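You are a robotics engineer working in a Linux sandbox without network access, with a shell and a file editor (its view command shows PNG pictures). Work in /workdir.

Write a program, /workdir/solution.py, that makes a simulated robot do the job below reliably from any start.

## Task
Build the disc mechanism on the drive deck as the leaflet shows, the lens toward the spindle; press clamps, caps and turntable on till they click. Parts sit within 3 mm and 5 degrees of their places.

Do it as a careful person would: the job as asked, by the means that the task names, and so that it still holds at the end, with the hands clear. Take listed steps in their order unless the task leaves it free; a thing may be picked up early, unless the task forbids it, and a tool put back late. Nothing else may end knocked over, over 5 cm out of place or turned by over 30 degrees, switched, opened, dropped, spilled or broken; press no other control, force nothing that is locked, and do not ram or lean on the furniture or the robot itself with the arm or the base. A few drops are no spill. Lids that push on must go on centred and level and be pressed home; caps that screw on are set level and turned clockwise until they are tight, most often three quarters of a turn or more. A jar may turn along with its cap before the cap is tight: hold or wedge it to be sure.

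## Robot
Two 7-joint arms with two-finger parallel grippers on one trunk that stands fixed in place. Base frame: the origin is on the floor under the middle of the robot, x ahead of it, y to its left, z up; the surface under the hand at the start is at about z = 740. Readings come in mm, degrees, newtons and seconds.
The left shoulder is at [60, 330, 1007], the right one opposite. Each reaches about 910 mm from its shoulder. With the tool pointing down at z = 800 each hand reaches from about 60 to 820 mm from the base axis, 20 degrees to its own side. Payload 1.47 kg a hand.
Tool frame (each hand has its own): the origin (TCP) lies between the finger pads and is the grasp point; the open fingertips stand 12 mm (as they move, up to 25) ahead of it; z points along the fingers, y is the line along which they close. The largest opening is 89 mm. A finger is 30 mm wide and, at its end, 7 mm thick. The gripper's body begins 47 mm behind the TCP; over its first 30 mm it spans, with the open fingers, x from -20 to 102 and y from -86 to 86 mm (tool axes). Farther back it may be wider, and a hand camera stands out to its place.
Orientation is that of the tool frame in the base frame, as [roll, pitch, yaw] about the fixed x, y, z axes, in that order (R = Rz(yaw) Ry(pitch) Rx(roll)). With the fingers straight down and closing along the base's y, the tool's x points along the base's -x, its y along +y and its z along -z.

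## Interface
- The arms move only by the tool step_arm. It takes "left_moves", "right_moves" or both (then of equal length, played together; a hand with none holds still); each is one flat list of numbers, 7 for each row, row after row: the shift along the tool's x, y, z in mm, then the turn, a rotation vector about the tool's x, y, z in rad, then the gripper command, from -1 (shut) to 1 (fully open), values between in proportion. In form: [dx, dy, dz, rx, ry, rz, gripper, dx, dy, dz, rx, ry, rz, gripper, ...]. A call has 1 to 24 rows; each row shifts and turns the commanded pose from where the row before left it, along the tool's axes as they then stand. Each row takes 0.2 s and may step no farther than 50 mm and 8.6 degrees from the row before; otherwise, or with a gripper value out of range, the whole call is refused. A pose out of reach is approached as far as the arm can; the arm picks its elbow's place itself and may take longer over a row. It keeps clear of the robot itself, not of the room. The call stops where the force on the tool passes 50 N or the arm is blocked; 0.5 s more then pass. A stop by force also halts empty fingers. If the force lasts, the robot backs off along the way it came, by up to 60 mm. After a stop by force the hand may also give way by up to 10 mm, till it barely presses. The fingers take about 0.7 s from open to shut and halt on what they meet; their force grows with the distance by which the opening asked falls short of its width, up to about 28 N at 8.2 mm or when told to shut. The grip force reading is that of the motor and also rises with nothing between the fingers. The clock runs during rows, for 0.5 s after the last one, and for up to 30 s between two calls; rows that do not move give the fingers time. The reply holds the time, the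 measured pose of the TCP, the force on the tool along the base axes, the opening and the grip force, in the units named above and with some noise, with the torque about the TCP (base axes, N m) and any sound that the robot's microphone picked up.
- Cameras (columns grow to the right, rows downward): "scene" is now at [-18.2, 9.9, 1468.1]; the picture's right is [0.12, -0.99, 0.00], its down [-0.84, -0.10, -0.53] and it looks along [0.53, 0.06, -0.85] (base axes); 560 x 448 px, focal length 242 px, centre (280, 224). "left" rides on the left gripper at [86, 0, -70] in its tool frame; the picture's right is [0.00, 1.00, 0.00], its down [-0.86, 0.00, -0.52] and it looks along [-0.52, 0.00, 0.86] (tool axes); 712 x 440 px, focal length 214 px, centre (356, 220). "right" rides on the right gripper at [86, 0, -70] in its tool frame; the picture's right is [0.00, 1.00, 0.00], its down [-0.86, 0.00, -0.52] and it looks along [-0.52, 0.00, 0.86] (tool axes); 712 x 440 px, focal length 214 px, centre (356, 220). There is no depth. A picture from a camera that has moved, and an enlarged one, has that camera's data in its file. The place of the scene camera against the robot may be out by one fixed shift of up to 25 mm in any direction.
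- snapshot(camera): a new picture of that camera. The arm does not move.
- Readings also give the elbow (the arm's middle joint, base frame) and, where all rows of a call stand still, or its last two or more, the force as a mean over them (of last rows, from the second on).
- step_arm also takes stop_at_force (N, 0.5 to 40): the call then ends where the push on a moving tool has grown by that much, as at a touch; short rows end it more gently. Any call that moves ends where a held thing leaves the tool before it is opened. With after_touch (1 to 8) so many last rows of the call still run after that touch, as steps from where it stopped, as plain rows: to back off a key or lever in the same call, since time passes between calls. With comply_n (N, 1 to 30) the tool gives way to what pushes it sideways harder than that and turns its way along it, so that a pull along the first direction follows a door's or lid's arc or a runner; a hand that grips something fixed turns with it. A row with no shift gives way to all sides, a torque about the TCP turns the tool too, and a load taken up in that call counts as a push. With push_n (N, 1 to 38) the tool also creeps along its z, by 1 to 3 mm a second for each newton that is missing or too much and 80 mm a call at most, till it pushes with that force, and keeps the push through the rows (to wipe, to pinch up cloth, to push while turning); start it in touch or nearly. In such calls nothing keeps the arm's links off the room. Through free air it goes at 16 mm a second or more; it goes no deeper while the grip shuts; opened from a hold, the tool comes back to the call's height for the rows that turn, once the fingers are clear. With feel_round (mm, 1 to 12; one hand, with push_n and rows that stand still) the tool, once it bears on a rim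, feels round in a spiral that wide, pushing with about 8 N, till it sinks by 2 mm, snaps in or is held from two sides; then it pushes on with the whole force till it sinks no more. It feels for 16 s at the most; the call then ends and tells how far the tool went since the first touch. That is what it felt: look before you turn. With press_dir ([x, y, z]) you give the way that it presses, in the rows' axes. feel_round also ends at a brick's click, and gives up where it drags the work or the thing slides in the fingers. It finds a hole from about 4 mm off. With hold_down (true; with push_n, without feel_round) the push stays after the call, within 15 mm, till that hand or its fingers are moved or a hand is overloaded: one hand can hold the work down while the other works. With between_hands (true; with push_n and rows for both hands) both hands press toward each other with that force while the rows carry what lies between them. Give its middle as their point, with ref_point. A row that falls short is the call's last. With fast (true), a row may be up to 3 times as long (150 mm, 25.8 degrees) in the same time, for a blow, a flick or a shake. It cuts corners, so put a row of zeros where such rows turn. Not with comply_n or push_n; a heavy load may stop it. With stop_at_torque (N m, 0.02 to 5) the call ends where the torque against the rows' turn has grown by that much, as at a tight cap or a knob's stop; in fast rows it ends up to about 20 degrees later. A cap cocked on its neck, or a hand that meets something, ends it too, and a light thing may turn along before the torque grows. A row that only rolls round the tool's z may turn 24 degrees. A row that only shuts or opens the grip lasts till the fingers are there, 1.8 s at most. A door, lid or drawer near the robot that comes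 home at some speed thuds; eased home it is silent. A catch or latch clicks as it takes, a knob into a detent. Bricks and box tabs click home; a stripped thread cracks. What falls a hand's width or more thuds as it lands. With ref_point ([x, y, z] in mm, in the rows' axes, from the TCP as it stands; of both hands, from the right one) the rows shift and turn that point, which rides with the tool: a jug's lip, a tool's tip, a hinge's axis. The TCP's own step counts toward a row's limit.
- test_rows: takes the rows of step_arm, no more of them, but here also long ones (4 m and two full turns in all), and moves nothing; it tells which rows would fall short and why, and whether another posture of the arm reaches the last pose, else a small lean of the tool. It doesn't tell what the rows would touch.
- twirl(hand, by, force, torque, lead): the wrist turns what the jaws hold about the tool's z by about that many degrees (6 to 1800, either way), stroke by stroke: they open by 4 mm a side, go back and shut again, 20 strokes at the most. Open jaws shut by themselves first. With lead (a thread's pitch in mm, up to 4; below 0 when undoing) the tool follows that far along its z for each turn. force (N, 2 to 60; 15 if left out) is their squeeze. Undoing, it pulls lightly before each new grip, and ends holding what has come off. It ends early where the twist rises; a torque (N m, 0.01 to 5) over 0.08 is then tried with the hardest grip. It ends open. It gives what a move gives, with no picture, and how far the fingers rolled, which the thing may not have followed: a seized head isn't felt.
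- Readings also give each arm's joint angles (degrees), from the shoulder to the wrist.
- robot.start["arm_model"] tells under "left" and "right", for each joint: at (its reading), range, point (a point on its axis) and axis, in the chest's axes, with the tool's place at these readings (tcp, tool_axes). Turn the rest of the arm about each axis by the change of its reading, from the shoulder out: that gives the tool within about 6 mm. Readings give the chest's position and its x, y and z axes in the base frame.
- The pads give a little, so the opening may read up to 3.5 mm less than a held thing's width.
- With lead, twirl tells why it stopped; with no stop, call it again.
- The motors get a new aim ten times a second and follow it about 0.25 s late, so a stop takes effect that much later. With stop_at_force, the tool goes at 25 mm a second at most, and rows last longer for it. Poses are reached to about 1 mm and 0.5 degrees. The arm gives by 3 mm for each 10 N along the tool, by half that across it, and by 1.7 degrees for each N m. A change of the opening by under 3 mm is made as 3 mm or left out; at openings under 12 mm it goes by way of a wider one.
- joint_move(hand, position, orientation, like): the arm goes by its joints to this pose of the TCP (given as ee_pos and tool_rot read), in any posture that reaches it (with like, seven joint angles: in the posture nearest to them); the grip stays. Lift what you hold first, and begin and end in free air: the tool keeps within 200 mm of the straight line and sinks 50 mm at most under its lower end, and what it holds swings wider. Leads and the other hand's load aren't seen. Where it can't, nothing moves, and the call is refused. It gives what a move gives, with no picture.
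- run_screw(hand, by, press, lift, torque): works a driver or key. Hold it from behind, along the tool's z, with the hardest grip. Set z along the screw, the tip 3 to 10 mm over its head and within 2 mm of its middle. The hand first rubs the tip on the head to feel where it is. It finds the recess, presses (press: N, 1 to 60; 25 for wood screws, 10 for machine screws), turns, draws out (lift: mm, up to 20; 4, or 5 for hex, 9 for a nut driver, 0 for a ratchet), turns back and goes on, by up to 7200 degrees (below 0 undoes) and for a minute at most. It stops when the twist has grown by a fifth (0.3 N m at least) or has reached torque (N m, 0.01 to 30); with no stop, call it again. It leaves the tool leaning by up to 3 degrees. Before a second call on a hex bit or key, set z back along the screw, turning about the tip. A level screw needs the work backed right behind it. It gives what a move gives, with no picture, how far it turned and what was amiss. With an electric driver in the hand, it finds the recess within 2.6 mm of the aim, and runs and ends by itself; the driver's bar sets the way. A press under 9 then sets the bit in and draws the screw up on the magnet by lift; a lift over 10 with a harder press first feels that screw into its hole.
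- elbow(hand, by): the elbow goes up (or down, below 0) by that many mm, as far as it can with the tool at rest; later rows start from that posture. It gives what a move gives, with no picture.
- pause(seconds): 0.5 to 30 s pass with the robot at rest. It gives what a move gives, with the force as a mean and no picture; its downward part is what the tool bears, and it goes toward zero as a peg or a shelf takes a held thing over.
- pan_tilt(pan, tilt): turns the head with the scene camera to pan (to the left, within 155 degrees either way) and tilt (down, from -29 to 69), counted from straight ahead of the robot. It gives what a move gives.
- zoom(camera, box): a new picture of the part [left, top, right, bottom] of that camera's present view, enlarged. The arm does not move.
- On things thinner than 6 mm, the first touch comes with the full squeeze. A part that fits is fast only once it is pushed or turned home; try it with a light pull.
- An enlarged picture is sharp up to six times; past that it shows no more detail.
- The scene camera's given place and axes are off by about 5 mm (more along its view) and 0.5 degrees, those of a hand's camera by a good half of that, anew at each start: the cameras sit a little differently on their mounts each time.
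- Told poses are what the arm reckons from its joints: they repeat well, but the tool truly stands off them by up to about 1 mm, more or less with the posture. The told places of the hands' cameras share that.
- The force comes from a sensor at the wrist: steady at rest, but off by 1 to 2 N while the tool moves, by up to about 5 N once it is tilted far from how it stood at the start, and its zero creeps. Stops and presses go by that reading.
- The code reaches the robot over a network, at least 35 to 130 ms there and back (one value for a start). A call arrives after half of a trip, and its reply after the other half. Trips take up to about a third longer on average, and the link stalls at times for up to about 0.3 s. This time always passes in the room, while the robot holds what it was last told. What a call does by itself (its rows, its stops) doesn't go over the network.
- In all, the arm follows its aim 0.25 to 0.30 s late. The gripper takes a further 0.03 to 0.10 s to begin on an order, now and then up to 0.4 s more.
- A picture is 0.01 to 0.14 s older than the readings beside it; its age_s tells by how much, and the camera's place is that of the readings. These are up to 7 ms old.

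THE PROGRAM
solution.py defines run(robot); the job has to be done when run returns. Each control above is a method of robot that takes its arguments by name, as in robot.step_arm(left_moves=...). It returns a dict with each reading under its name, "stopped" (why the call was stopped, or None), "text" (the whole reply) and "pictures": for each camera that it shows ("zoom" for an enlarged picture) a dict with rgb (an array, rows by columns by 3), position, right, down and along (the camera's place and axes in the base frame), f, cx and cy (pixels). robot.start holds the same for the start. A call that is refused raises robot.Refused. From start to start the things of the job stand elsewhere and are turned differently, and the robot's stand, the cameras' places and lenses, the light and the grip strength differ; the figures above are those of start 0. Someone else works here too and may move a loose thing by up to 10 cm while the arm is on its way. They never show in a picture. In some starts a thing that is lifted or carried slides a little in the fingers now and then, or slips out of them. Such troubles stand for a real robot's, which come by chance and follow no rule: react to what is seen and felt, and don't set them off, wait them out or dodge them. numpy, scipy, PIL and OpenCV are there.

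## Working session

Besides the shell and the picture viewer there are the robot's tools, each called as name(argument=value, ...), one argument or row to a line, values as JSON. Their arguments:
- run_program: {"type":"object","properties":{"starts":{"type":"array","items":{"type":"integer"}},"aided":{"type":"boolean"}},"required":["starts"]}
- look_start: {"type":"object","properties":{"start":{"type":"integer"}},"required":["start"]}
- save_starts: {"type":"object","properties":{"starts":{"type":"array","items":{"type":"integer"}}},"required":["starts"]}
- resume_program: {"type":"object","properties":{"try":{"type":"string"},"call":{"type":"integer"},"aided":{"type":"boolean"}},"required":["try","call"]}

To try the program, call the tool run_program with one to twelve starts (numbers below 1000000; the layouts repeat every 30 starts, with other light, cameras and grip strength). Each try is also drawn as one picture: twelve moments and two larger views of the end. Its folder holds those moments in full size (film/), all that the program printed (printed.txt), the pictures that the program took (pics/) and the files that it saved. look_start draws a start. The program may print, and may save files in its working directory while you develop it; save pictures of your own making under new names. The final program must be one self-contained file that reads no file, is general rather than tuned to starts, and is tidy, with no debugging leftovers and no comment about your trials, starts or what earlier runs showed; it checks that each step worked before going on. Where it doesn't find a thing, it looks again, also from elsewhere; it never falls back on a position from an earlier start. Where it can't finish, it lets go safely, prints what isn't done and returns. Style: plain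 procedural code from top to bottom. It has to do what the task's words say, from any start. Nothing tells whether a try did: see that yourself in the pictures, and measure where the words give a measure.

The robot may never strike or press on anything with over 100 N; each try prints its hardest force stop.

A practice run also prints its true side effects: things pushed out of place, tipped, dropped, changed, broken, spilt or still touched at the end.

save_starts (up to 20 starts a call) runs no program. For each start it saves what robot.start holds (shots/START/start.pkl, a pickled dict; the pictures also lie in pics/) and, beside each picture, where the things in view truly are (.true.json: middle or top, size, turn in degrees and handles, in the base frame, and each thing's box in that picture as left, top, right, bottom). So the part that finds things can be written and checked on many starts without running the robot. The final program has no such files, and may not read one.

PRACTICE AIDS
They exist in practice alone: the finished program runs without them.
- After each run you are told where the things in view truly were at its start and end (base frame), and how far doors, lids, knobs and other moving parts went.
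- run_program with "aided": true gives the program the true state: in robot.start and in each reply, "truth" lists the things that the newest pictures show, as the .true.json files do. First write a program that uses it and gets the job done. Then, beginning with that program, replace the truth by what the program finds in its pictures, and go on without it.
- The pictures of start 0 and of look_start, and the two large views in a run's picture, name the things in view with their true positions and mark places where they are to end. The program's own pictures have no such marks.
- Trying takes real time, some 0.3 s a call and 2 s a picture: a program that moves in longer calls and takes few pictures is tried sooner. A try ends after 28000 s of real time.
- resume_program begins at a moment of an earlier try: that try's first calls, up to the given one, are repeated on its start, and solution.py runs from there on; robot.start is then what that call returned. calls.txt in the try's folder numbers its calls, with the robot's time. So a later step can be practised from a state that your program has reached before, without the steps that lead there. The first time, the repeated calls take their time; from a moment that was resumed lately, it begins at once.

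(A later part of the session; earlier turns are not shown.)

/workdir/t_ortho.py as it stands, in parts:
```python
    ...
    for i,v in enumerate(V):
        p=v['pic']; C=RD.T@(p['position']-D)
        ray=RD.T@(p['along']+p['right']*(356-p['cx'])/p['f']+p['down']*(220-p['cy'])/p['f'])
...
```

View /workdir/v/a.png

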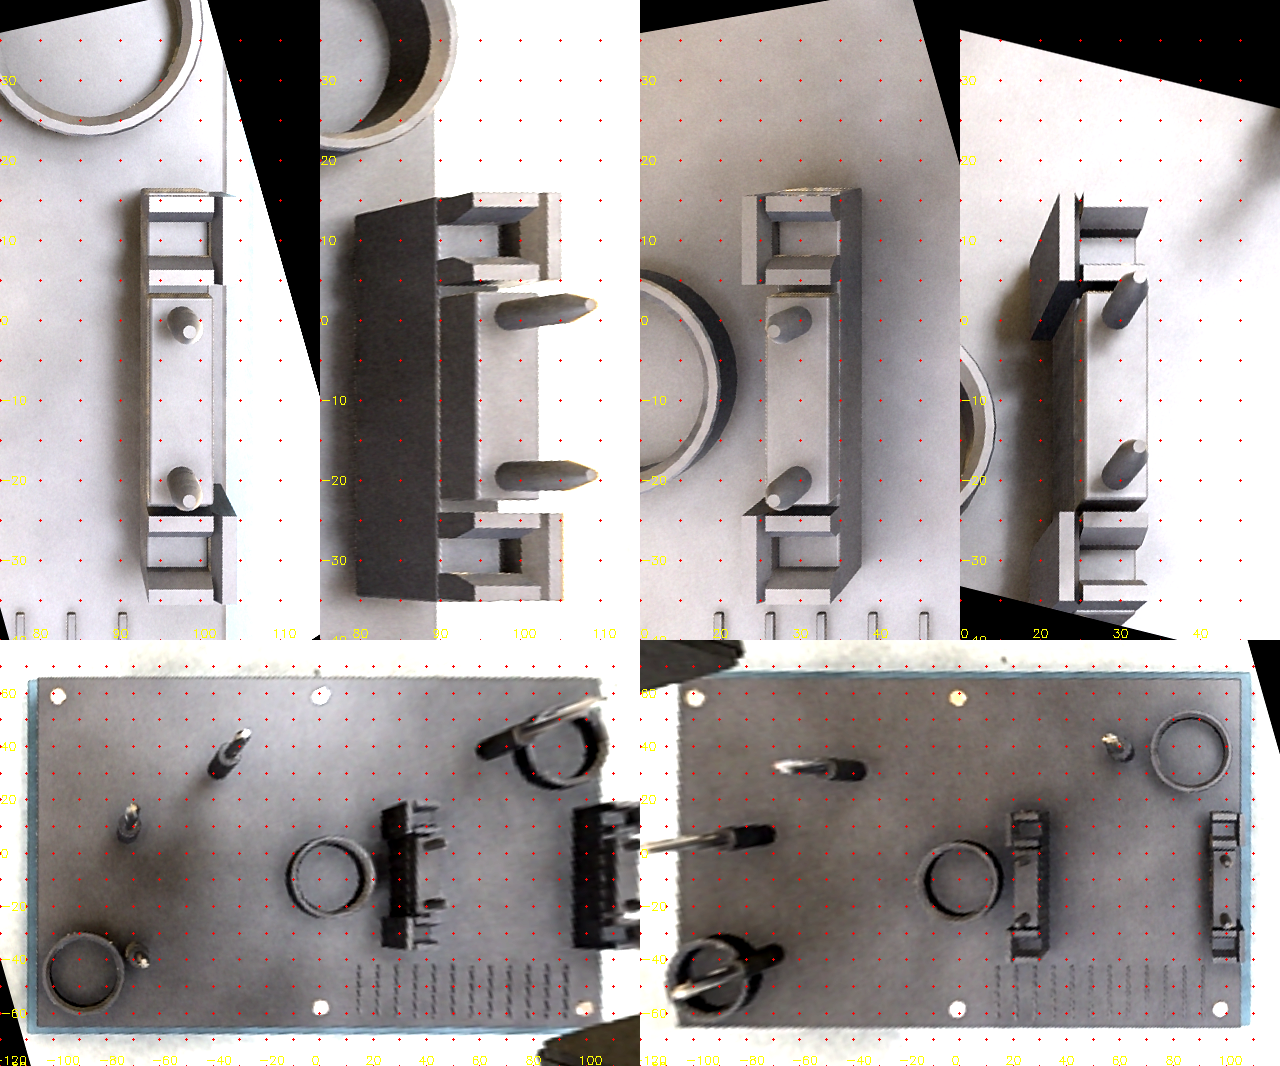

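```bash
cd /workdir; cat > src/a_head.py <<'EOF'
"""Build the disc mechanism on the drive deck, in the order of the leaflet.

Every thing is known by a model of boxes and cones, whose edges are fitted to the pictures of the
hand cameras. Each part is found, taken, looked at in the fingers, set in by feel and checked.
Lengths are in mm and angles in degrees; a pose is a 4 x 4 matrix, in the base frame unless told.
"""
from types import SimpleNamespace

import cv2
import numpy as np
from scipy import ndimage
from scipy.optimize import least_squares
from scipy.spatial.transform import Rotation

X, Y, Z = np.eye(3)
TABLE_Z, MAT_Z = 740.0, 748.0

cell = SimpleNamespace()  # what is known of the robot and the things; filled in by run


# ---------------------------------------------------------------- poses

def unit(v):
    return v / np.maximum(np.linalg.norm(v, axis=-1, keepdims=True), 1e-9)


def pose(position=(0, 0, 0), axes=np.eye(3)):
    result = np.eye(4)
    result[:3, :3], result[:3, 3] = axes, position
    return result


def shift(x=0.0, y=0.0, z=0.0):
    return pose((x, y, z))


def turn(axis, degrees):
    return pose(axes=Rotation.from_rotvec(unit(np.asarray(axis, float)) * np.radians(degrees)).as_matrix())


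def inverse(frame):
    return pose(-frame[:3, :3].T @ frame[:3, 3], frame[:3, :3].T)


def place(frame, points):
    return np.asarray(points, float) @ frame[:3, :3].T + frame[:3, 3]


def angle(a, b):
    return np.degrees(np.arccos(np.clip(unit(a) @ unit(b), -1, 1)))


def heading(frame):
    return np.degrees(np.arctan2(frame[1, 0], frame[0, 0]))


def rotation_vector(axes):
    return cv2.Rodrigues(np.ascontiguousarray(axes))[0].ravel()


def nudged(frame, step):
    """The pose shifted by step[:3] and turned about its own origin by step[3:] (rad)."""
    return pose(frame[:3, 3] + step[:3], cv2.Rodrigues(np.array(step[3:], float))[0] @ frame[:3, :3])


def offset(frame, reference):
    """The step that takes the reference to the pose."""
    return np.r_[frame[:3, 3] - reference[:3, 3], rotation_vector(frame[:3, :3] @ reference[:3, :3].T)]


def aligning(a, b):
    """The smallest turn that takes direction a to direction b."""
    axis = np.cross(a, b)
    if np.linalg.norm(axis) < 1e-9:
        axis = np.cross(a, X if abs(a[0]) < 0.9 else Y)
    return turn(axis, angle(a, b))


EOF
cat > src/b_shape.py <<'EOF'
# ---------------------------------------------------------------- shapes

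def box(x0, x1, y0, y1, z0, z1, paint=None):
    return [SimpleNamespace(round=False, low=np.minimum([x0, y0, z0], [x1, y1, z1]).astype(float),
                            high=np.maximum([x0, y0, z0], [x1, y1, z1]).astype(float), paint=paint)]


def lathe(profile, paint=None, at=(0, 0)):
    """Cones about an upright axis, from a rising list of (radius, height)."""
    return [SimpleNamespace(round=True, at=np.array(at, float), r0=r0, z0=z0, r1=r1, z1=z1, paint=paint)
            for (r0, z0), (r1, z1) in zip(profile, profile[1:]) if z1 > z0]


def circle(centre, radius, spacing):
    """Points and tangents round a level circle."""
    count = max(8, int(2 * np.pi * radius / spacing))
    a = (np.arange(count) + 0.5) * 2 * np.pi / count
    ring = np.c_[np.cos(a), np.sin(a), np.zeros(count)]
    return np.c_[centre + radius * ring, np.cross(Z, ring)]


def line(a, b, spacing):
    """Points and tangents along a straight edge."""
    count = int(round(np.linalg.norm(b - a) / spacing))
    along = (np.arange(count)[:, None] + 0.5) / max(count, 1)
    return np.c_[a + along * (b - a), np.tile(unit(b - a), (count, 1))]


def edge_list(solids, marks, spacing):
    """The solids' sharp edges, and the level circles (x, y, z, radius) marked on them."""
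    edges, circles = [], set(marks)
    for s in solids:
        if s.round:
            circles |= {(*s.at, s.z0, s.r0), (*s.at, s.z1, s.r1)}
            continue
        for axis in range(3):
            for corner in ((0, 0), (0, 1), (1, 0), (1, 1)):
                a = np.where(np.insert(corner, axis, 0), s.high, s.low)
                b = np.where(np.insert(corner, axis, 1), s.high, s.low)
                edges.append(line(a, b, spacing))
    return edges + [circle(np.array(c[:3]), c[3], spacing) for c in sorted(circles)]


def shape(solids, marks=(), spacing=1.5):
    """A model: its solids, and points on its edges."""
    boxes, cones = [s for s in solids if not s.round], [s for s in solids if s.round]
    edges = np.vstack(edge_list(solids, marks, spacing))
    low, high = edges[:, :3].min(0), edges[:, :3].max(0)
    return SimpleNamespace(
        solids=solids, marks=marks, spacing=spacing, edges=edges, middle=(low + high) / 2,
        radius=np.linalg.norm(edges[:, :3] - (low + high) / 2, axis=1).max(),
        boxes=np.array([[s.low, s.high] for s in boxes]).reshape(-1, 2, 3),
        cones=np.array([[*s.at, s.r0, s.z0, s.r1, s.z1] for s in cones]).reshape(-1, 6),
        paints=np.array([s.paint or '' for s in boxes + cones]))


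def cast(model, eye, rays, inset=0.06):
    """How far along each ray from the eye each solid is met, in ray lengths; inf for a miss."""
    rays = np.where(np.abs(rays) < 1e-9, 1e-9, rays)[:, None, :]
    a = (model.boxes[:, 0] + inset - eye) / rays
    b = (model.boxes[:, 1] - inset - eye) / rays
    enter, leave = np.minimum(a, b).max(2), np.maximum(a, b).min(2)
    cones = model.cones
    to_axis, flat = cones[:, :2] - eye[:2], rays[:, 0, :2]
    square = (flat ** 2).sum(1)[:, None]
    nearest = flat @ to_axis.T / square
    radius = np.minimum(cones[:, 2], cones[:, 4]) - inset
    spread = nearest ** 2 - ((to_axis ** 2).sum(1) - radius ** 2) / square
    half = np.where(spread > 0, np.sqrt(np.abs(spread)), -1e6)
    a = (cones[:, 3] + inset - eye[2]) / rays[..., 2]
    b = (cones[:, 5] - inset - eye[2]) / rays[..., 2]
    enter = np.hstack([enter, np.maximum(nearest - half, np.minimum(a, b))])
    leave = np.hstack([leave, np.minimum(nearest + half, np.maximum(a, b))])
    return np.where((enter < leave) & (leave > 0), enter, np.inf)


def outline(model, eye):
    """Points and tangents on the sides of the model's cones where the eye sees them end."""
    found = [np.zeros((0, 6))]
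    for x, y, r0, z0, r1, z1 in model.cones:
        cosine = (r0 + (r1 - r0) / (z1 - z0) * (eye[2] - z0)) / max(np.hypot(eye[0] - x, eye[1] - y), 1e-6)
        if abs(cosine) < 1 and z1 - z0 > model.spacing:
            for a in np.arctan2(eye[1] - y, eye[0] - x) + np.arccos(cosine) * np.array([-1, 1]):
                found.append(line(np.array([x + r0 * np.cos(a), y + r0 * np.sin(a), z0]),
                                  np.array([x + r1 * np.cos(a), y + r1 * np.sin(a), z1]), model.spacing))
    return np.vstack(found)


def visible_edges(model, eye):
    edges = np.vstack([model.edges, outline(model, eye)])
    return edges[cast(model, eye, edges[:, :3] - eye).min(1) > 1]


EOF
cat > src/d_fit.py <<'EOF'
# ---------------------------------------------------------------- fitting models to pictures

def make_view(picture, mount=np.eye(4), blockers=()):
    """A picture with its camera's pose, and the (model, pose) pairs that may hide things in it."""
    axes = Rotation.from_matrix(np.column_stack([picture[k] for k in ('right', 'down', 'along')])).as_matrix()
    return SimpleNamespace(camera=pose(picture['position'], axes) @ mount, f=picture['f'],
                           centre=np.array([picture['cx'], picture['cy']]) - 0.5,
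                           rgb=picture['rgb'], blurred={}, blockers=list(blockers))


def project(view, points):
    """Pixels and depths of points."""
    local = place(inverse(view.camera), points)
    depth = np.maximum(local[..., 2:], 1e-3)
    return view.centre + view.f * local[..., :2] / depth, depth[..., 0]


def in_sight(view, points, margin=3):
    pixels, depth = project(view, points)
    size = np.array(view.rgb.shape[1::-1])
    seen = (depth > 10) & (pixels > margin).all(1) & (pixels < size - 1 - margin).all(1)
    for model, frame in view.blockers:
        back = inverse(frame)
        eye = place(back, view.camera[:3, 3])
        seen[seen] = cast(model, eye, place(back, points[seen]) - eye).min(1) > 1
    return seen


def sample(view, pixels, blur):
    """The colours at an array of pixels, after a blur of about that many pixels."""
    level = int(np.clip(round(2 * np.log2(max(blur, 0.1))), -1, 6))
    if level not in view.blurred:
        view.blurred[level] = cv2.GaussianBlur(view.rgb.astype(np.float32), (0, 0), 2 ** (level / 2))
    grid = pixels.reshape(len(pixels), -1, 2).astype(np.float32)
    colours = cv2.remap(view.blurred[level], grid, None, cv2.INTER_LINEAR, borderMode=cv2.BORDER_REPLICATE)
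    return colours.reshape(*pixels.shape[:-1], 3)


def edges_in_view(view, model, frame):
    """The model's edge points and tangents that the view shows, in the model's frame."""
    edges = visible_edges(model, place(inverse(frame), view.camera[:3, 3]))
    points = place(frame, edges[:, :3])
    end_on = np.abs((unit(points - view.camera[:3, 3]) * (edges[:, 3:] @ frame[:3, :3].T)).sum(1)) > 0.96
    return edges[in_sight(view, points) & ~end_on]


def match_edges(view, edges, frame, reach):
    """For each edge point the best edge of the picture within about reach mm of it.

    Gives the points, the directions in which they were searched, how far off the picture's edges
    lie that way (mm), and how well each is matched (0 to 1).
    """
    points = place(frame, edges[:, :3])
    pixels, depth = project(view, points)
    along = unit(project(view, points + 0.1 * edges[:, 3:] @ frame[:3, :3].T)[0] - pixels)
    across = along[:, ::-1] * [-1, 1]
    rays = (pixels - view.centre) / view.f
    normals = np.c_[across, -(across * rays).sum(1)] @ view.camera[:3, :3].T
    scale = view.f / np.median(depth)
    step = max(0.6, reach * scale / 5)
    steps = np.arange(-12, 13) * step
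    sideways = np.linspace(-1, 1, 5) * max(1.5, 0.6 * scale, 1.5 * step)
    grid = (pixels[:, None, None] + steps[:, None, None] * across[:, None, None]
            + sideways[:, None] * along[:, None, None])
    profile = sample(view, grid, 0.8 * step).mean(2)
    change = np.linalg.norm(profile[:, 2:] - profile[:, :-2], axis=2)
    before, here, after = change[:, :-2], change[:, 1:-1], change[:, 2:]
    peak = (here >= before) & (here > after)
    fine = np.where(peak, 0.5 * (before - after) / np.minimum(before - 2 * here + after, -1e-6), 0)
    distance = (steps[2:-2] + fine * step) * (depth / view.f)[:, None]
    contrast = here / (profile[:, 2:-2].mean(2) + 25) * max(1, 1.5 / step)
    quality = peak * contrast ** 2 / (contrast ** 2 + 0.07 ** 2) * np.exp(-0.5 * (distance / max(reach, 0.7 / scale)) ** 2)
    best = (quality * contrast ** 0.25).argmax(1)[:, None]
    return (points, normals, np.take_along_axis(distance, best, 1)[:, 0], np.take_along_axis(quality, best, 1)[:, 0])


def firmness(shifts, turns, axes=np.eye(3)):
    """How firmly a pose is known that is good to these shifts (mm) and turns (degrees) along the axes."""
    spread = np.r_[np.broadcast_to(shifts, 3), np.radians(np.broadcast_to(turns, 3))]
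    both = np.kron(np.eye(2), axes)
    return both @ np.diag(spread ** -2.0) @ both.T


def fit(views, model, frame, reaches=(2, 1.4, 1, 0.7, 0.5, 0.3, 0.2, 0.15), known=None):
    """Draw a pose onto the edges in the views; known is a (pose, firmness) that holds it too.

    Gives the pose, and the share of the model's edges that the views bear out.
    """
    support = 0.0
    for reach in reaches:
        normal, right, qualities = firmness(4 * reach, 20 * reach), np.zeros(6), []
        for view in views:
            edges = edges_in_view(view, model, frame)
            if len(edges) < 4:
                continue
            points, normals, distance, quality = match_edges(view, edges, frame, reach)
            rows = np.c_[normals, np.cross(points - frame[:3, 3], normals)]
            weights = quality / (0.25 + reach) ** 2
            normal += rows.T @ (rows * weights[:, None])
            right += rows.T @ (weights * distance)
            qualities.append(quality)
        if not qualities:
            return frame, 0.0
        if known:
            normal += known[1]
            right += known[1] @ offset(known[0], frame)
        frame = nudged(frame, np.linalg.solve(normal, right))
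        support = np.concatenate(qualities).mean()
    return frame, support


EOF
cat > src/c_models.py <<'EOF'
EOF
cat > devutil.py <<'EOF'
import json,glob,cv2,numpy as np,pickle,sys,os,time,types
def loadpic(f):
    d=json.load(open(f[:-4]+'.json'))
    d={k:(np.array(v) if isinstance(v,list) else v) for k,v in d.items()}
    d['rgb']=cv2.imread(f)[...,::-1].copy(); return d
def source():
    return ''.join(open(f).read() for f in sorted(glob.glob('/workdir/src/[a-z]_*.py')))
def load(g):
    for f in sorted(glob.glob('/workdir/src/[a-z]_*.py')): exec(compile(open(f).read(),f,'exec'),g)
load(globals())
def overlay(view,items,gain=1.0,reach=None,crop=None,size=None):
    im=np.clip(view.rgb.astype('f4')*gain,0,255).astype('u1').copy(); allp=[]
    for model,frame in items:
        e=edges_in_view(view,model,frame)
        if len(e)<1: continue
        px,_=project(view,place(frame,e[:,:3])); allp.append(px)
        q=match_edges(view,e,frame,reach)[3] if reach else np.ones(len(e))
        for p,w in zip(px,q): cv2.circle(im,(int(round(p[0]*16)),int(round(p[1]*16))),14,(255,0,255) if w<.4 else (0,255,0),-1,cv2.LINE_AA,4)
    if crop and allp:
        p=np.vstack(allp); c=(p.min(0)+p.max(0))/2; h=(p.max(0)-p.min(0)).max()/2*crop+4
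        s=size/(2*h); im=cv2.warpAffine(im,np.array([[s,0,size/2-s*c[0]],[0,s,size/2-s*c[1]]]),(size,size),flags=cv2.INTER_AREA if s<1 else cv2.INTER_CUBIC)
    elif crop: im=cv2.resize(im,(size,size))
    return im
def sheet(ims,cols,out='v/a.png',labels=None):
    H=max(i.shape[0] for i in ims); W=max(i.shape[1] for i in ims)
    ims=[np.pad(i,((0,H-i.shape[0]),(0,W-i.shape[1]),(0,0))) for i in ims]
    if labels:
        for i,l in zip(ims,labels): cv2.putText(i,str(l),(3,13),0,.42,(0,0,0),3); cv2.putText(i,str(l),(3,13),0,.42,(255,255,0),1)
    while len(ims)%cols: ims.append(np.zeros_like(ims[0]))
    cv2.imwrite('/workdir/'+out,np.vstack([np.hstack(ims[i:i+cols]) for i in range(0,len(ims),cols)])[...,::-1])
def edge_report(model,pairs,reaches=(1.,.6,.4,.25,.2),minq=.35):
    """per-edge offsets from (view, frame) pairs"""
    for e in edge_list(model.solids,model.marks,model.spacing):
        if len(e)<2: continue
        rnd=abs(e[0,3:]@e[-1,3:])<.9999
        c=e[:,:3].mean(0)
        if rnd: B=np.stack([np.tile(X,(len(e),1)),np.tile(Y,(len(e),1)),np.tile(Z,(len(e),1)),unit(e[:,:3]-c)],2)
        else: B=np.tile(np.eye(3)[None],(len(e),1,1))
        vis=[]
        for v,f in pairs:
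            eye=place(inverse(f),v.camera[:3,3])
            vis.append((cast(model,eye,e[:,:3]-eye).min(1)>1)&in_sight(v,place(f,e[:,:3])))
        x=np.zeros(B.shape[2]); Q=[]
        for r in reaches:
            N=np.eye(len(x))*.3; b=-x*.02; Q=[]
            for (v,f),m in zip(pairs,vis):
                if m.sum()<2: continue
                e2=e[m].copy(); e2[:,:3]+=B[m]@x
                P,n,d,q=match_edges(v,e2,f,r); J=np.einsum('ni,nij->nj',n@f[:3,:3],B[m])
                N+=J.T@(J*q[:,None]); b+=J.T@(q*d); Q.append(q)
            x+=np.linalg.solve(N,b)
        if Q and np.concatenate(Q).mean()>minq and len(np.concatenate(Q))>6:
            if rnd: r=np.linalg.norm(e[0,:3]-c); print('circ',np.r_[c,r].round(1),'->',(np.r_[c,r]+x).round(2),'q%.2f'%np.concatenate(Q).mean())
            else: print('line','xyz'[np.abs(e[0,3:]).argmax()],c.round(1),'->',(c+x).round(2),'q%.2f'%np.concatenate(Q).mean())
EOF
cat > t3.py <<'EOF'
from devutil import *
V=[make_view(v['pic']) for v in pickle.load(open('v/deckviews.pkl','rb'))]
F=pose([452,-7,748])@turn(Z,-176)
# triangulate bright pin tips
for name,P in dict(cream=[-71,8,58],blue=[-39,32,48],orange=[-70,-37,48],white=[65,37,58]).items():
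    best=[]
    G=np.stack(np.meshgrid(np.arange(-4,4,.2),np.arange(-4,4,.2),np.arange(-8,8,.25),indexing='ij'),-1).reshape(-1,3)+P
    acc=0
    for v in V:
        if v.f<500 or not in_sight(v,place(F,[P]),60)[0]: continue
        px,d=project(v,place(F,G)); px=px.reshape(1600,-1,2)
        acc=acc+np.minimum(sample(v,px,3).mean(2).ravel(),150)
    print(name,G[acc.argmax()].round(1))
EOF
python3 t3.py
```

```text
cream [-73.2   7.   55.2]
blue [-38.   30.8  50.5]
orange [-69.2 -37.8  49.8]
white [61.6 38.4 55.5]
```

```bash
cd /workdir; cat > t4.py <<'EOF'
from devutil import *
V=[make_view(v['pic']) for v in pickle.load(open('v/deckviews.pkl','rb'))]
F=pose([452,-7,748])@turn(Z,-176)
sol=box(-112,112,-72,72,0,12)+box(-105,105,-65,65,12,18)
marks=[]
for at in ((98,-58),(0,-58),(0,58),(-98,58)): sol+=lathe([(2.5,18),(2.5,19)],at=at)
for at,top in (((-73,7),58),((-38,31),51),((-69,-38),51),((62,38),58)):
    sol+=lathe([(3.5,18),(3.5,34),(2,34),(2,top-4),(.9,top)],at=at)
for at in ((2,-10),(86,38),(-89,-46)):
    sol+=lathe([(15,18),(15,24)],at=at); marks+=[(*at,24,13.7)]
for x,s in ((30,-1),(98,1)):
    sol+=box(x-5,x+5,-36,16,18,28)+box(x-4,x+4,-23,3,28,32)
    for y in (0,-20): sol+=lathe([(2,32),(2,38),(.8,41)],at=(x,y))
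M=shape(sol,marks)
pairs=[]
for v in V:
    if v.f<500: continue
    f,s=fit([v],M,F,(1.5,1,.7,.5,.3),known=(F,firmness(.3,.1))); pairs.append((v,f))
edge_report(M,pairs,(1.5,1.2,1,.7,.5,.3,.2),.3)
sheet([overlay(v,[(M,f)],2.) for v,f in [pairs[i] for i in (30,4,21,45)]],2)
EOF
python3 t4.py
```

```text
line x [ -0. -72.   0.] -> [ -0.   -71.2   -0.57] q0.84
line x [ -0. -72.  12.] -> [ -0.   -71.26  10.99] q0.32
line x [-0. 72.  0.] -> [ 0.   71.96  8.96] q0.85
line x [-0. 72. 12.] -> [ 0.   71.89 10.4 ] q0.36
line y [-112.    0.   12.] -> [-108.92    0.     14.77] q0.52
line y [112.   0.   0.] -> [1.1158e+02 0.0000e+00 5.0000e-02] q0.97
line y [112.   0.  12.] -> [112.    -0.    11.68] q0.31
line z [-112.  -72.    6.] -> [-111.98  -71.77    6.  ] q0.54
line z [-112.   72.    6.] -> [-111.69   71.59    6.  ] q0.54
line z [112. -72.   6.] -> [111.26 -71.7    6.  ] q0.48
line z [112.  72.   6.] -> [111.99  72.09   6.  ] q0.60
line x [  0. -65.  12.] -> [ -0.   -65.31  12.36] q0.83
line x [  0. -65.  18.] -> [  0.   -65.77  17.93] q0.63
line x [ 0. 65. 12.] -> [-0.   66.06 22.79] q0.88
line x [ 0. 65. 18.] -> [ 0.   65.61 18.05] q0.70
line y [-105.    0.   18.] -> [-105.98    0.     17.44] q0.59
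line y [105.   0.  12.] -> [105.21   0.    11.97] q0.93
line y [105.   0.  18.] -> [105.06   0.    18.02] q0.77
line z [-105.  -65.   15.] -> [-105.13  -65.72   15.  ] q0.82
line z [-105.   65.   15.] -> [-103.47   65.75   15.  ] q0.53
line z [105. -65.  15.] -> [105.44 -65.62  15.  ] q0.97
line x [ 30. -36.  18.] -> [ 30.   -33.96  13.42] q0.63
line x [ 30. -36.  28.] -> [ 30.   -35.74  28.68] q0.47
line x [30. 16. 18.] -> [30.   15.93 18.08] q0.76
line x [30. 16. 28.] -> [30.   15.88 28.67] q0.68
line y [ 25. -10.  18.] -> [ 26.13 -10.    16.74] q0.43
line y [ 25. -10.  28.] -> [ 25.43 -10.    28.61] q0.56
line y [ 35. -10.  18.] -> [ 33.93 -10.    18.2 ] q0.71
line y [ 35. -10.  28.] -> [ 34.28 -10.    28.18] q0.45
line z [ 25. -36.  23.] -> [ 25.09 -35.82  23.  ] q0.56
line z [25. 16. 23.] -> [25.8  16.37 23.  ] q0.57
line z [ 35. -36.  23.] -> [ 33.68 -35.98  23.  ] q0.75
line z [35. 16. 23.] -> [33.94 15.96 23.  ] q0.76
line x [ 30. -23.  28.] -> [ 30.   -22.85  27.93] q0.87
line x [ 30. -23.  32.] -> [ 30.   -22.98  32.11] q0.88
line x [30.  3. 28.] -> [30.    4.43 31.75] q0.92
line x [30.  3. 32.] -> [30.    3.01 32.17] q0.91
line y [ 26. -10.  28.] -> [ 26.02 -10.    27.6 ] q0.76
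line y [ 26. -10.  32.] -> [ 26.12 -10.    32.08] q0.81
line y [ 34. -10.  28.] -> [ 33.64 -10.    31.  ] q0.82
line y [ 34. -10.  32.] -> [ 33.85 -10.    32.06] q0.81
line z [ 26. -23.  30.] -> [ 26.01 -22.92  30.  ] q0.72
line z [26.  3. 30.] -> [26.01  3.02 30.  ] q0.76
line z [ 34. -23.  30.] -> [ 34.16 -21.78  30.  ] q0.60
line z [34.  3. 30.] -> [33.95  2.98 30.  ] q0.84
line x [ 98. -36.  18.] -> [ 98.   -36.46  20.61] q0.70
line x [ 98. -36.  28.] -> [ 98.   -35.82  29.  ] q0.53
line x [98. 16. 18.] -> [98.   15.93 18.35] q0.85
line x [98. 16. 28.] -> [98.   16.01 28.31] q0.72
line y [ 93. -10.  18.] -> [ 93.38 -10.    17.6 ] q0.62
line y [ 93. -10.  28.] -> [ 93.53 -10.    27.98] q0.77
line y [103. -10.  18.] -> [102.82 -10.    18.03] q0.46
line y [103. -10.  28.] -> [102.81 -10.    29.08] q0.56
line z [ 93. -36.  23.] -> [ 93.47 -35.76  23.  ] q0.74
line z [93. 16. 23.] -> [93.93 15.99 23.  ] q0.78
line z [103. -36.  23.] -> [101.66 -36.54  23.  ] q0.61
line z [103.  16.  23.] -> [103.82  15.81  23.  ] q0.58
line x [ 98. -23.  28.] -> [ 98.   -22.91  27.78] q0.89
line x [ 98. -23.  32.] -> [ 98.   -22.95  32.23] q0.79
line x [98.  3. 28.] -> [98.    3.32 29.08] q0.65
line x [98.  3. 32.] -> [98.    2.92 32.18] q0.87
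line y [ 94. -10.  28.] -> [ 94.29 -10.    27.25] q0.74
line y [ 94. -10.  32.] -> [ 93.65 -10.    32.16] q0.80
line y [102. -10.  28.] -> [100.99 -10.    28.16] q0.92
line y [102. -10.  32.] -> [101.47 -10.    32.18] q0.75
line z [ 94. -23.  30.] -> [ 93.76 -22.92  30.  ] q0.76
line z [94.  3. 30.] -> [94.36  3.27 30.  ] q0.60
line z [102. -23.  30.] -> [101.46 -22.98  30.  ] q0.64
line z [102.   3.  30.] -> [101.59   2.91  30.  ] q0.70
circ [-98.   58.   18.    2.5] -> [-98.05  57.94  18.5    2.68] q0.76
circ [-98.   58.   19.    2.5] -> [-98.03  57.92  18.66   2.73] q0.72
circ [-89. -46.  18.  15.] -> [-88.22 -44.89  18.41  14.73] q0.57
circ [-89.  -46.   24.   13.7] -> [-88.89 -46.15  23.77  13.8 ] q0.50
circ [-89. -46.  24.  15.] -> [-88.22 -45.02  23.98  14.8 ] q0.55
circ [-73.    7.   18.    3.5] -> [-72.24   6.82  18.25   3.88] q0.64
circ [-73.   7.  34.   2.] -> [-72.33   6.89  33.23   1.84] q0.68
circ [-73.    7.   34.    3.5] -> [-72.67   6.99  33.03   3.66] q0.66
circ [-73.   7.  54.   2.] -> [-72.51   6.82  54.4    1.6 ] q0.54
circ [-73.    7.   58.    0.9] -> [-72.41   6.84  56.81   0.64] q0.45
circ [-69.  -38.   18.    3.5] -> [-68.79 -37.67  18.44   3.83] q0.57
circ [-69. -38.  34.   2.] -> [-69.04 -37.55  32.79   1.63] q0.63
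circ [-69.  -38.   34.    3.5] -> [-69.03 -38.03  32.42   3.56] q0.51
circ [-69. -38.  47.   2.] -> [-68.94 -37.73  47.35   2.1 ] q0.62
circ [-69.  -38.   51.    0.9] -> [-68.84 -37.67  51.09   0.69] q0.68
circ [-38.   31.   18.    3.5] -> [-38.18  30.81  18.7    3.99] q0.71
circ [-38.  31.  34.   2.] -> [-38.18  30.81  33.66   1.89] q0.66
circ [-38.   31.   34.    3.5] -> [-38.25  30.86  33.01   3.91] q0.71
circ [-38.  31.  47.   2.] -> [-37.96  31.05  46.14   1.87] q0.59
circ [-38.   31.   51.    0.9] -> [-38.29  30.79  50.3    0.76] q0.65
circ [ -0.  -58.   18.    2.5] -> [ -0.12 -58.1   18.64   2.65] q0.77
circ [ -0.  -58.   19.    2.5] -> [ -0.07 -58.04  18.76   2.65] q0.73
circ [-0.  58.  18.   2.5] -> [-0.12 57.88 18.86  2.59] q0.78
circ [-0.  58.  19.   2.5] -> [-0.08 57.84 19.11  2.63] q0.75
circ [  2. -10.  18.  15.] -> [ 1.91 -9.99 18.03 14.9 ] q0.81
circ [  2.  -10.   24.   13.7] -> [ 1.92 -9.97 24.13 13.56] q0.84
circ [  2. -10.  24.  15.] -> [ 1.89 -9.97 22.49 14.58] q0.61
circ [ 30. -20.  32.   2.] -> [ 29.98 -20.    32.2    1.78] q0.84
circ [ 30. -20.  38.   2.] -> [ 29.97 -20.04  36.78   2.05] q0.60
circ [ 30.  -20.   41.    0.8] -> [ 29.96 -20.    40.12   0.69] q0.75
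circ [30.  0. 32.  2.] -> [30.    0.05 32.12  1.78] q0.87
circ [30.  0. 38.  2.] -> [30.12  0.11 36.59  2.04] q0.59
circ [30.   0.  41.   0.8] -> [30.08  0.11 38.78  0.15] q0.53
circ [62.  38.  18.   3.5] -> [61.54 38.   18.63  3.96] q0.78
circ [62. 38. 34.  2.] -> [61.55 38.05 33.73  1.96] q0.77
circ [62.  38.  34.   3.5] -> [61.54 38.05 33.25  3.96] q0.79
circ [62. 38. 54.  2.] -> [61.8  38.57 53.88  1.55] q0.57
circ [62.  38.  58.   0.9] -> [61.61 38.04 56.26  0.75] q0.73
circ [86. 38. 18. 15.] -> [85.76 37.69 17.6  14.57] q0.63
circ [86.  38.  24.  13.7] -> [85.65 37.54 24.03 14.17] q0.60
circ [86. 38. 24. 15.] -> [86.36 37.95 23.79 14.76] q0.76
circ [ 98.  -58.   18.    2.5] -> [ 97.5  -58.04  18.92   2.75] q0.83
circ [ 98.  -58.   19.    2.5] -> [ 97.53 -57.96  18.96   2.7 ] q0.72
circ [ 98. -20.  32.   2.] -> [ 97.54 -19.99  32.41   1.82] q0.76
circ [ 98. -20.  38.   2.] -> [ 98.05 -20.    37.45   2.07] q0.50
circ [ 98.  -20.   41.    0.8] -> [ 97.64 -20.08  40.17   0.75] q0.75
circ [98.  0. 32.  2.] -> [9.750e+01 2.000e-02 3.241e+01 1.800e+00] q0.83
circ [98.  0. 38.  2.] -> [9.783e+01 8.000e-02 3.755e+01 1.870e+00] q0.61
circ [98.   0.  41.   0.8] -> [ 9.702e+01 -4.000e-02  4.133e+01  2.800e-01] q0.56
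```

View /workdir/v/a.png

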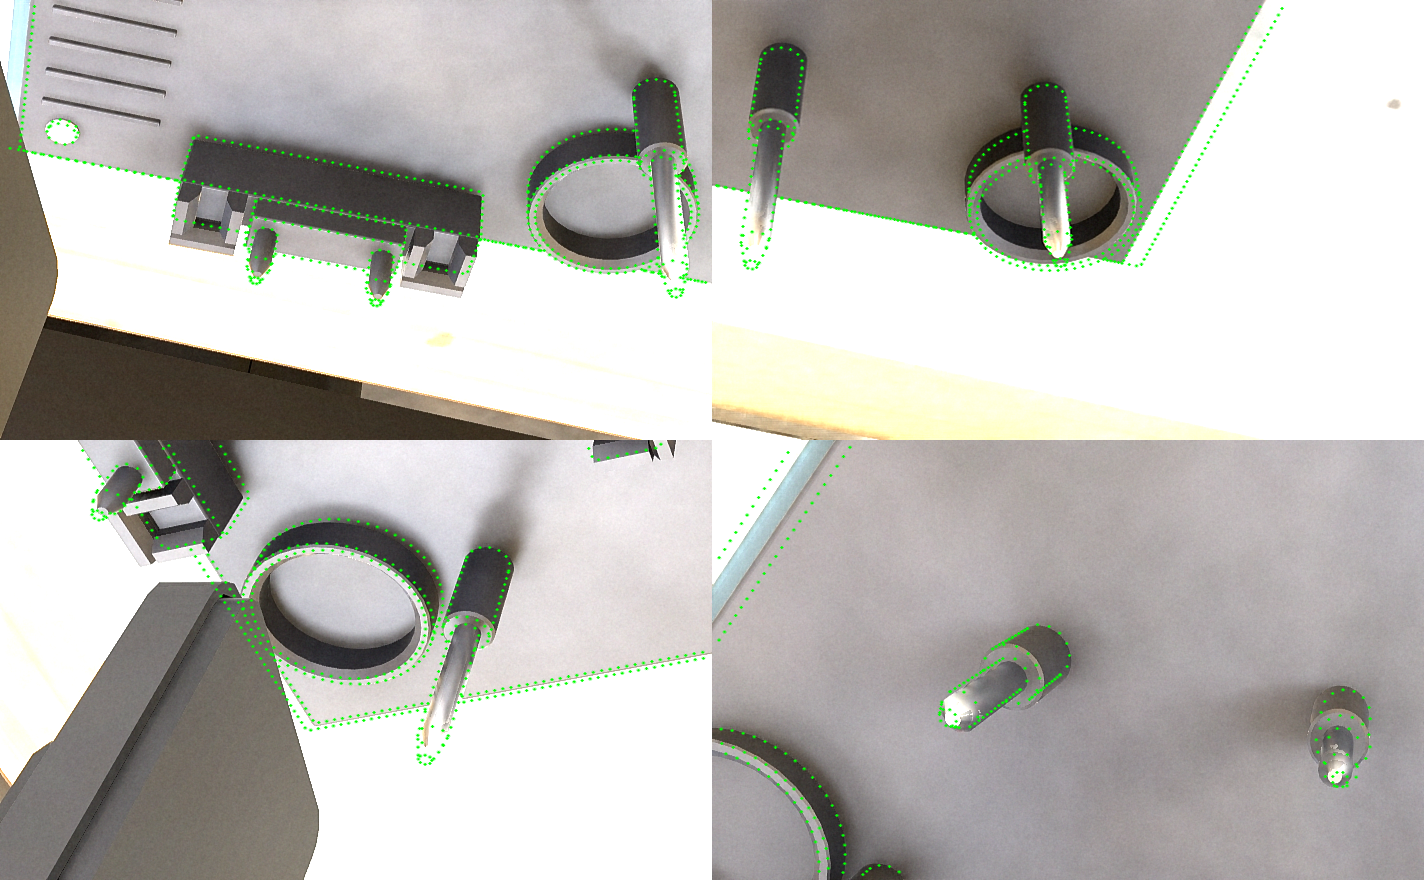

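```bash
cd /workdir; cat >> devutil.py <<'EOF'
def alledges(m,eye): return np.vstack([m.edges,outline(m,eye)])
def param_fit(build,P,groups,reaches=(1.,.8,.6,.5,.4,.3,.25,.2,.15,.15),fixed=(),soft=1.0):
    """groups: list of dict(views, frame, known). P: dict of params"""
    names=[k for k in P if k not in fixed]; P=dict(P); n=len(names)
    for r in reaches:
        M=build(SimpleNamespace(**P)); Ms=[build(SimpleNamespace(**{**P,k:P[k]+1e-5})) for k in names]
        N=np.eye(n+6*len(groups)); N[:n,:n]*=soft/r**2; b=np.zeros(len(N)); Q=[]
        for gi,g in enumerate(groups):
            f=g['frame']; sl=slice(n+6*gi,n+6*gi+6); N[sl,sl]=firmness(4*r,20*r)+g['known'][1]; b[sl]=g['known'][1]@offset(g['known'][0],f)
            for v in g['views']:
                eye=place(inverse(f),v.camera[:3,3]); e=alledges(M,eye)
                m=(cast(M,eye,e[:,:3]-eye).min(1)>1)&in_sight(v,place(f,e[:,:3]))&(np.abs((unit(e[:,:3]-eye)*e[:,3:]).sum(1))<.96)
                if m.sum()<4: continue
                pts,nr,d,q=match_edges(v,e[m],f,r); nl=nr@f[:3,:3]
                J=np.zeros((m.sum(),len(N)))
                for j,M2 in enumerate(Ms):
                    e2=alledges(M2,eye)
                    if e2.shape==e.shape:
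                        dd=(e2[m,:3]-e[m,:3])/1e-5; dd[np.abs(dd).max(1)>50]=0; J[:,j]=(dd*nl).sum(1)
                J[:,sl]=np.c_[nr,np.cross(pts-f[:3,3],nr)]
                w=q/(.25+r)**2; N+=J.T@(J*w[:,None]); b+=J.T@(w*d); Q.append(q)
        x=np.linalg.solve(N,b)
        for j,k in enumerate(names): P[k]+=x[j]
        for gi,g in enumerate(groups): g['frame']=nudged(g['frame'],x[n+6*gi:n+6*gi+6])
    print(' '.join(f'{k}={P[k]:.2f}' for k in P),'| q %.2f'%np.concatenate(Q).mean())
    return P,build(SimpleNamespace(**P))
EOF
cat > t4.py <<'EOF'
from devutil import *
raw=pickle.load(open('v/deckviews.pkl','rb'))
V=[make_view(v['pic']) for v in raw]
F=pose([452,-7,748])@turn(Z,-176)
def build(p):
    sol=box(-p.bx,p.bx,-p.by,p.by,0,p.bz)+box(-p.px,p.px,-p.py,p.py,p.bz,p.pz); marks=[]
    for at in ((p.sx,-p.sy),(0,-p.sy),(0,p.sy),(-p.sx,p.sy)): sol+=lathe([(p.sr,p.pz),(p.sr,p.sz)],at=at)
    for at,top in (((p.cx,p.cy),p.t1),((p.ux,p.uy),p.t2),((p.ox,p.oy),p.t2),((p.wx,p.wy),p.t1)):
        sol+=lathe([(p.shr,p.pz),(p.shr,p.shz),(p.pr,p.shz),(p.pr,top-p.tl),(p.tr,top)],at=at)
    for at in ((p.r1x,p.r1y),(p.r2x,p.r2y),(p.r3x,p.r3y)):
        sol+=lathe([(p.rr,p.pz),(p.rr,p.rz)],at=at); marks+=[(*at,p.rz,p.ri),(*at,p.rz2,p.ri2)]
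    for x,s in ((p.s1,-1),(p.s2,1)):
        sol+=box(x-p.sw,x+p.sw,-10-p.sl,-10+p.sl,p.pz,p.sh)+box(x-p.mw,x+p.mw,-10-p.ml,-10+p.ml,p.sh,p.mh)
        for y in (-10+p.gy,-10-p.gy): sol+=lathe([(p.gr,p.mh),(p.gr,p.gz),(p.gt,p.gh)],at=(x,y))
        for y in (10,-30):
            for k in (-1,1): sol+=box(x-p.ww,x+p.ww,y+k*p.wi,y+k*p.wo,p.sh,p.wh)
            sol+=box(x+s*p.ei,x+s*p.eo,y-p.el,y+p.el,p.sh,p.eh)
    for i in range(10): sol+=box(p.v0+i*p.vs-p.vw,p.v0+i*p.vs+p.vw,p.va,p.vb,p.pz,p.vh)
    return shape(sol,marks)
P=dict(bx=112,by=72,bz=10,px=105.5,py=65.7,pz=18,sx=98,sy=58,sr=2.7,sz=19,cx=-72.4,cy=6.9,ux=-38.2,uy=30.8,ox=-68.8,oy=-37.7,wx=61.6,wy=38,t1=56.5,t2=51,shr=3.9,shz=33.2,pr=1.9,tl=4,tr=.7,
 r1x=2,r1y=-10,r2x=86.4,r2y=38,r3x=-88.2,r3y=-45,rr=14.8,rz=24,ri=13.7,rz2=22.5,ri2=12.5,s1=30,s2=97.6,sw=4.3,sl=26,sh=28.2,mw=4,ml=13,mh=32.2,gy=10,gr=1.8,gz=37,gt=.7,gh=40.2,ww=4,wi=3.7,wo=5.5,wh=33,ei=4.7,eo=6.5,el=5.5,eh=33,v0=16,vs=9,vw=.4,va=-62,vb=-42,vh=18.5)
G={}
for v in V:
    if v.f>500: G.setdefault(tuple((v.camera[:3,3]/5).round()),[]).append(v)
groups=[dict(views=vs,frame=F,known=(F,firmness(.4,.15))) for vs in G.values()]
P,M=param_fit(build,P,groups,fixed=('sy',),reaches=(1.2,1,.8,.6,.5,.4,.3,.25,.2,.2,.15,.15))
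for g in groups: o=offset(g['frame'],F); print(len(g['views']),o[:3].round(2),np.degrees(o[3:]).round(2))
pairs=[(v,g['frame']) for g in groups for v in g['views']]
sheet([overlay(v,[(M,f)],1.7,.2) for v,f in [pairs[i] for i in (30,12,26,45)]],2)
EOF
time python3 t4.py
```

```text
bx=111.57 by=71.70 bz=6.25 px=105.57 py=65.68 pz=18.57 sx=97.97 sy=58.00 sr=2.67 sz=19.36 cx=-71.95 cy=6.79 ux=-37.98 uy=30.76 ox=-68.46 oy=-37.71 wx=61.95 wy=37.97 t1=56.73 t2=50.75 shr=3.97 shz=33.85 pr=1.98 tl=3.76 tr=0.79 r1x=2.00 r1y=-10.03 r2x=86.75 r2y=37.98 r3x=-88.01 r3y=-45.04 rr=14.81 rz=24.56 ri=13.52 rz2=22.50 ri2=12.50 s1=30.00 s2=97.91 sw=3.91 sl=25.87 sh=28.31 mw=3.90 ml=12.92 mh=32.75 gy=10.00 gr=1.82 gz=38.13 gt=0.70 gh=40.75 ww=4.03 wi=3.62 wo=5.53 wh=32.55 ei=5.17 eo=5.17 el=5.69 eh=32.56 v0=15.38 vs=9.06 vw=0.46 va=-62.09 vb=-42.20 vh=18.53 | q 0.66
10 [ 0.23 -0.03 -0.4 ] [-0.05 -0.05 -0.07]
10 [ 0.43 -0.1  -0.04] [ 0.05  0.15 -0.08]
10 [ 0.47 -0.24 -0.33] [ 0.1   0.21 -0.05]
10 [ 0.43 -0.33 -0.09] [ 0.22  0.16 -0.06]
10 [ 0.4  -0.16  0.16] [ 0.15 -0.06 -0.07]
10 [0.56 0.06 0.46] [ 0.1  -0.14 -0.01]
2 [0.53 0.31 0.36] [-0.08  0.4  -0.17]
3 [ 0.34  0.16 -0.16] [-0.05  0.03 -0.07]
2 [-0.83  0.21 -0.53] [-0.03 -0.03  0.04]
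1 [ 0.22 -0.34  0.42] [-0.1   0.08  0.  ]
real	1m28.753s
user	2m44.811s
sys	0m0.860s
```

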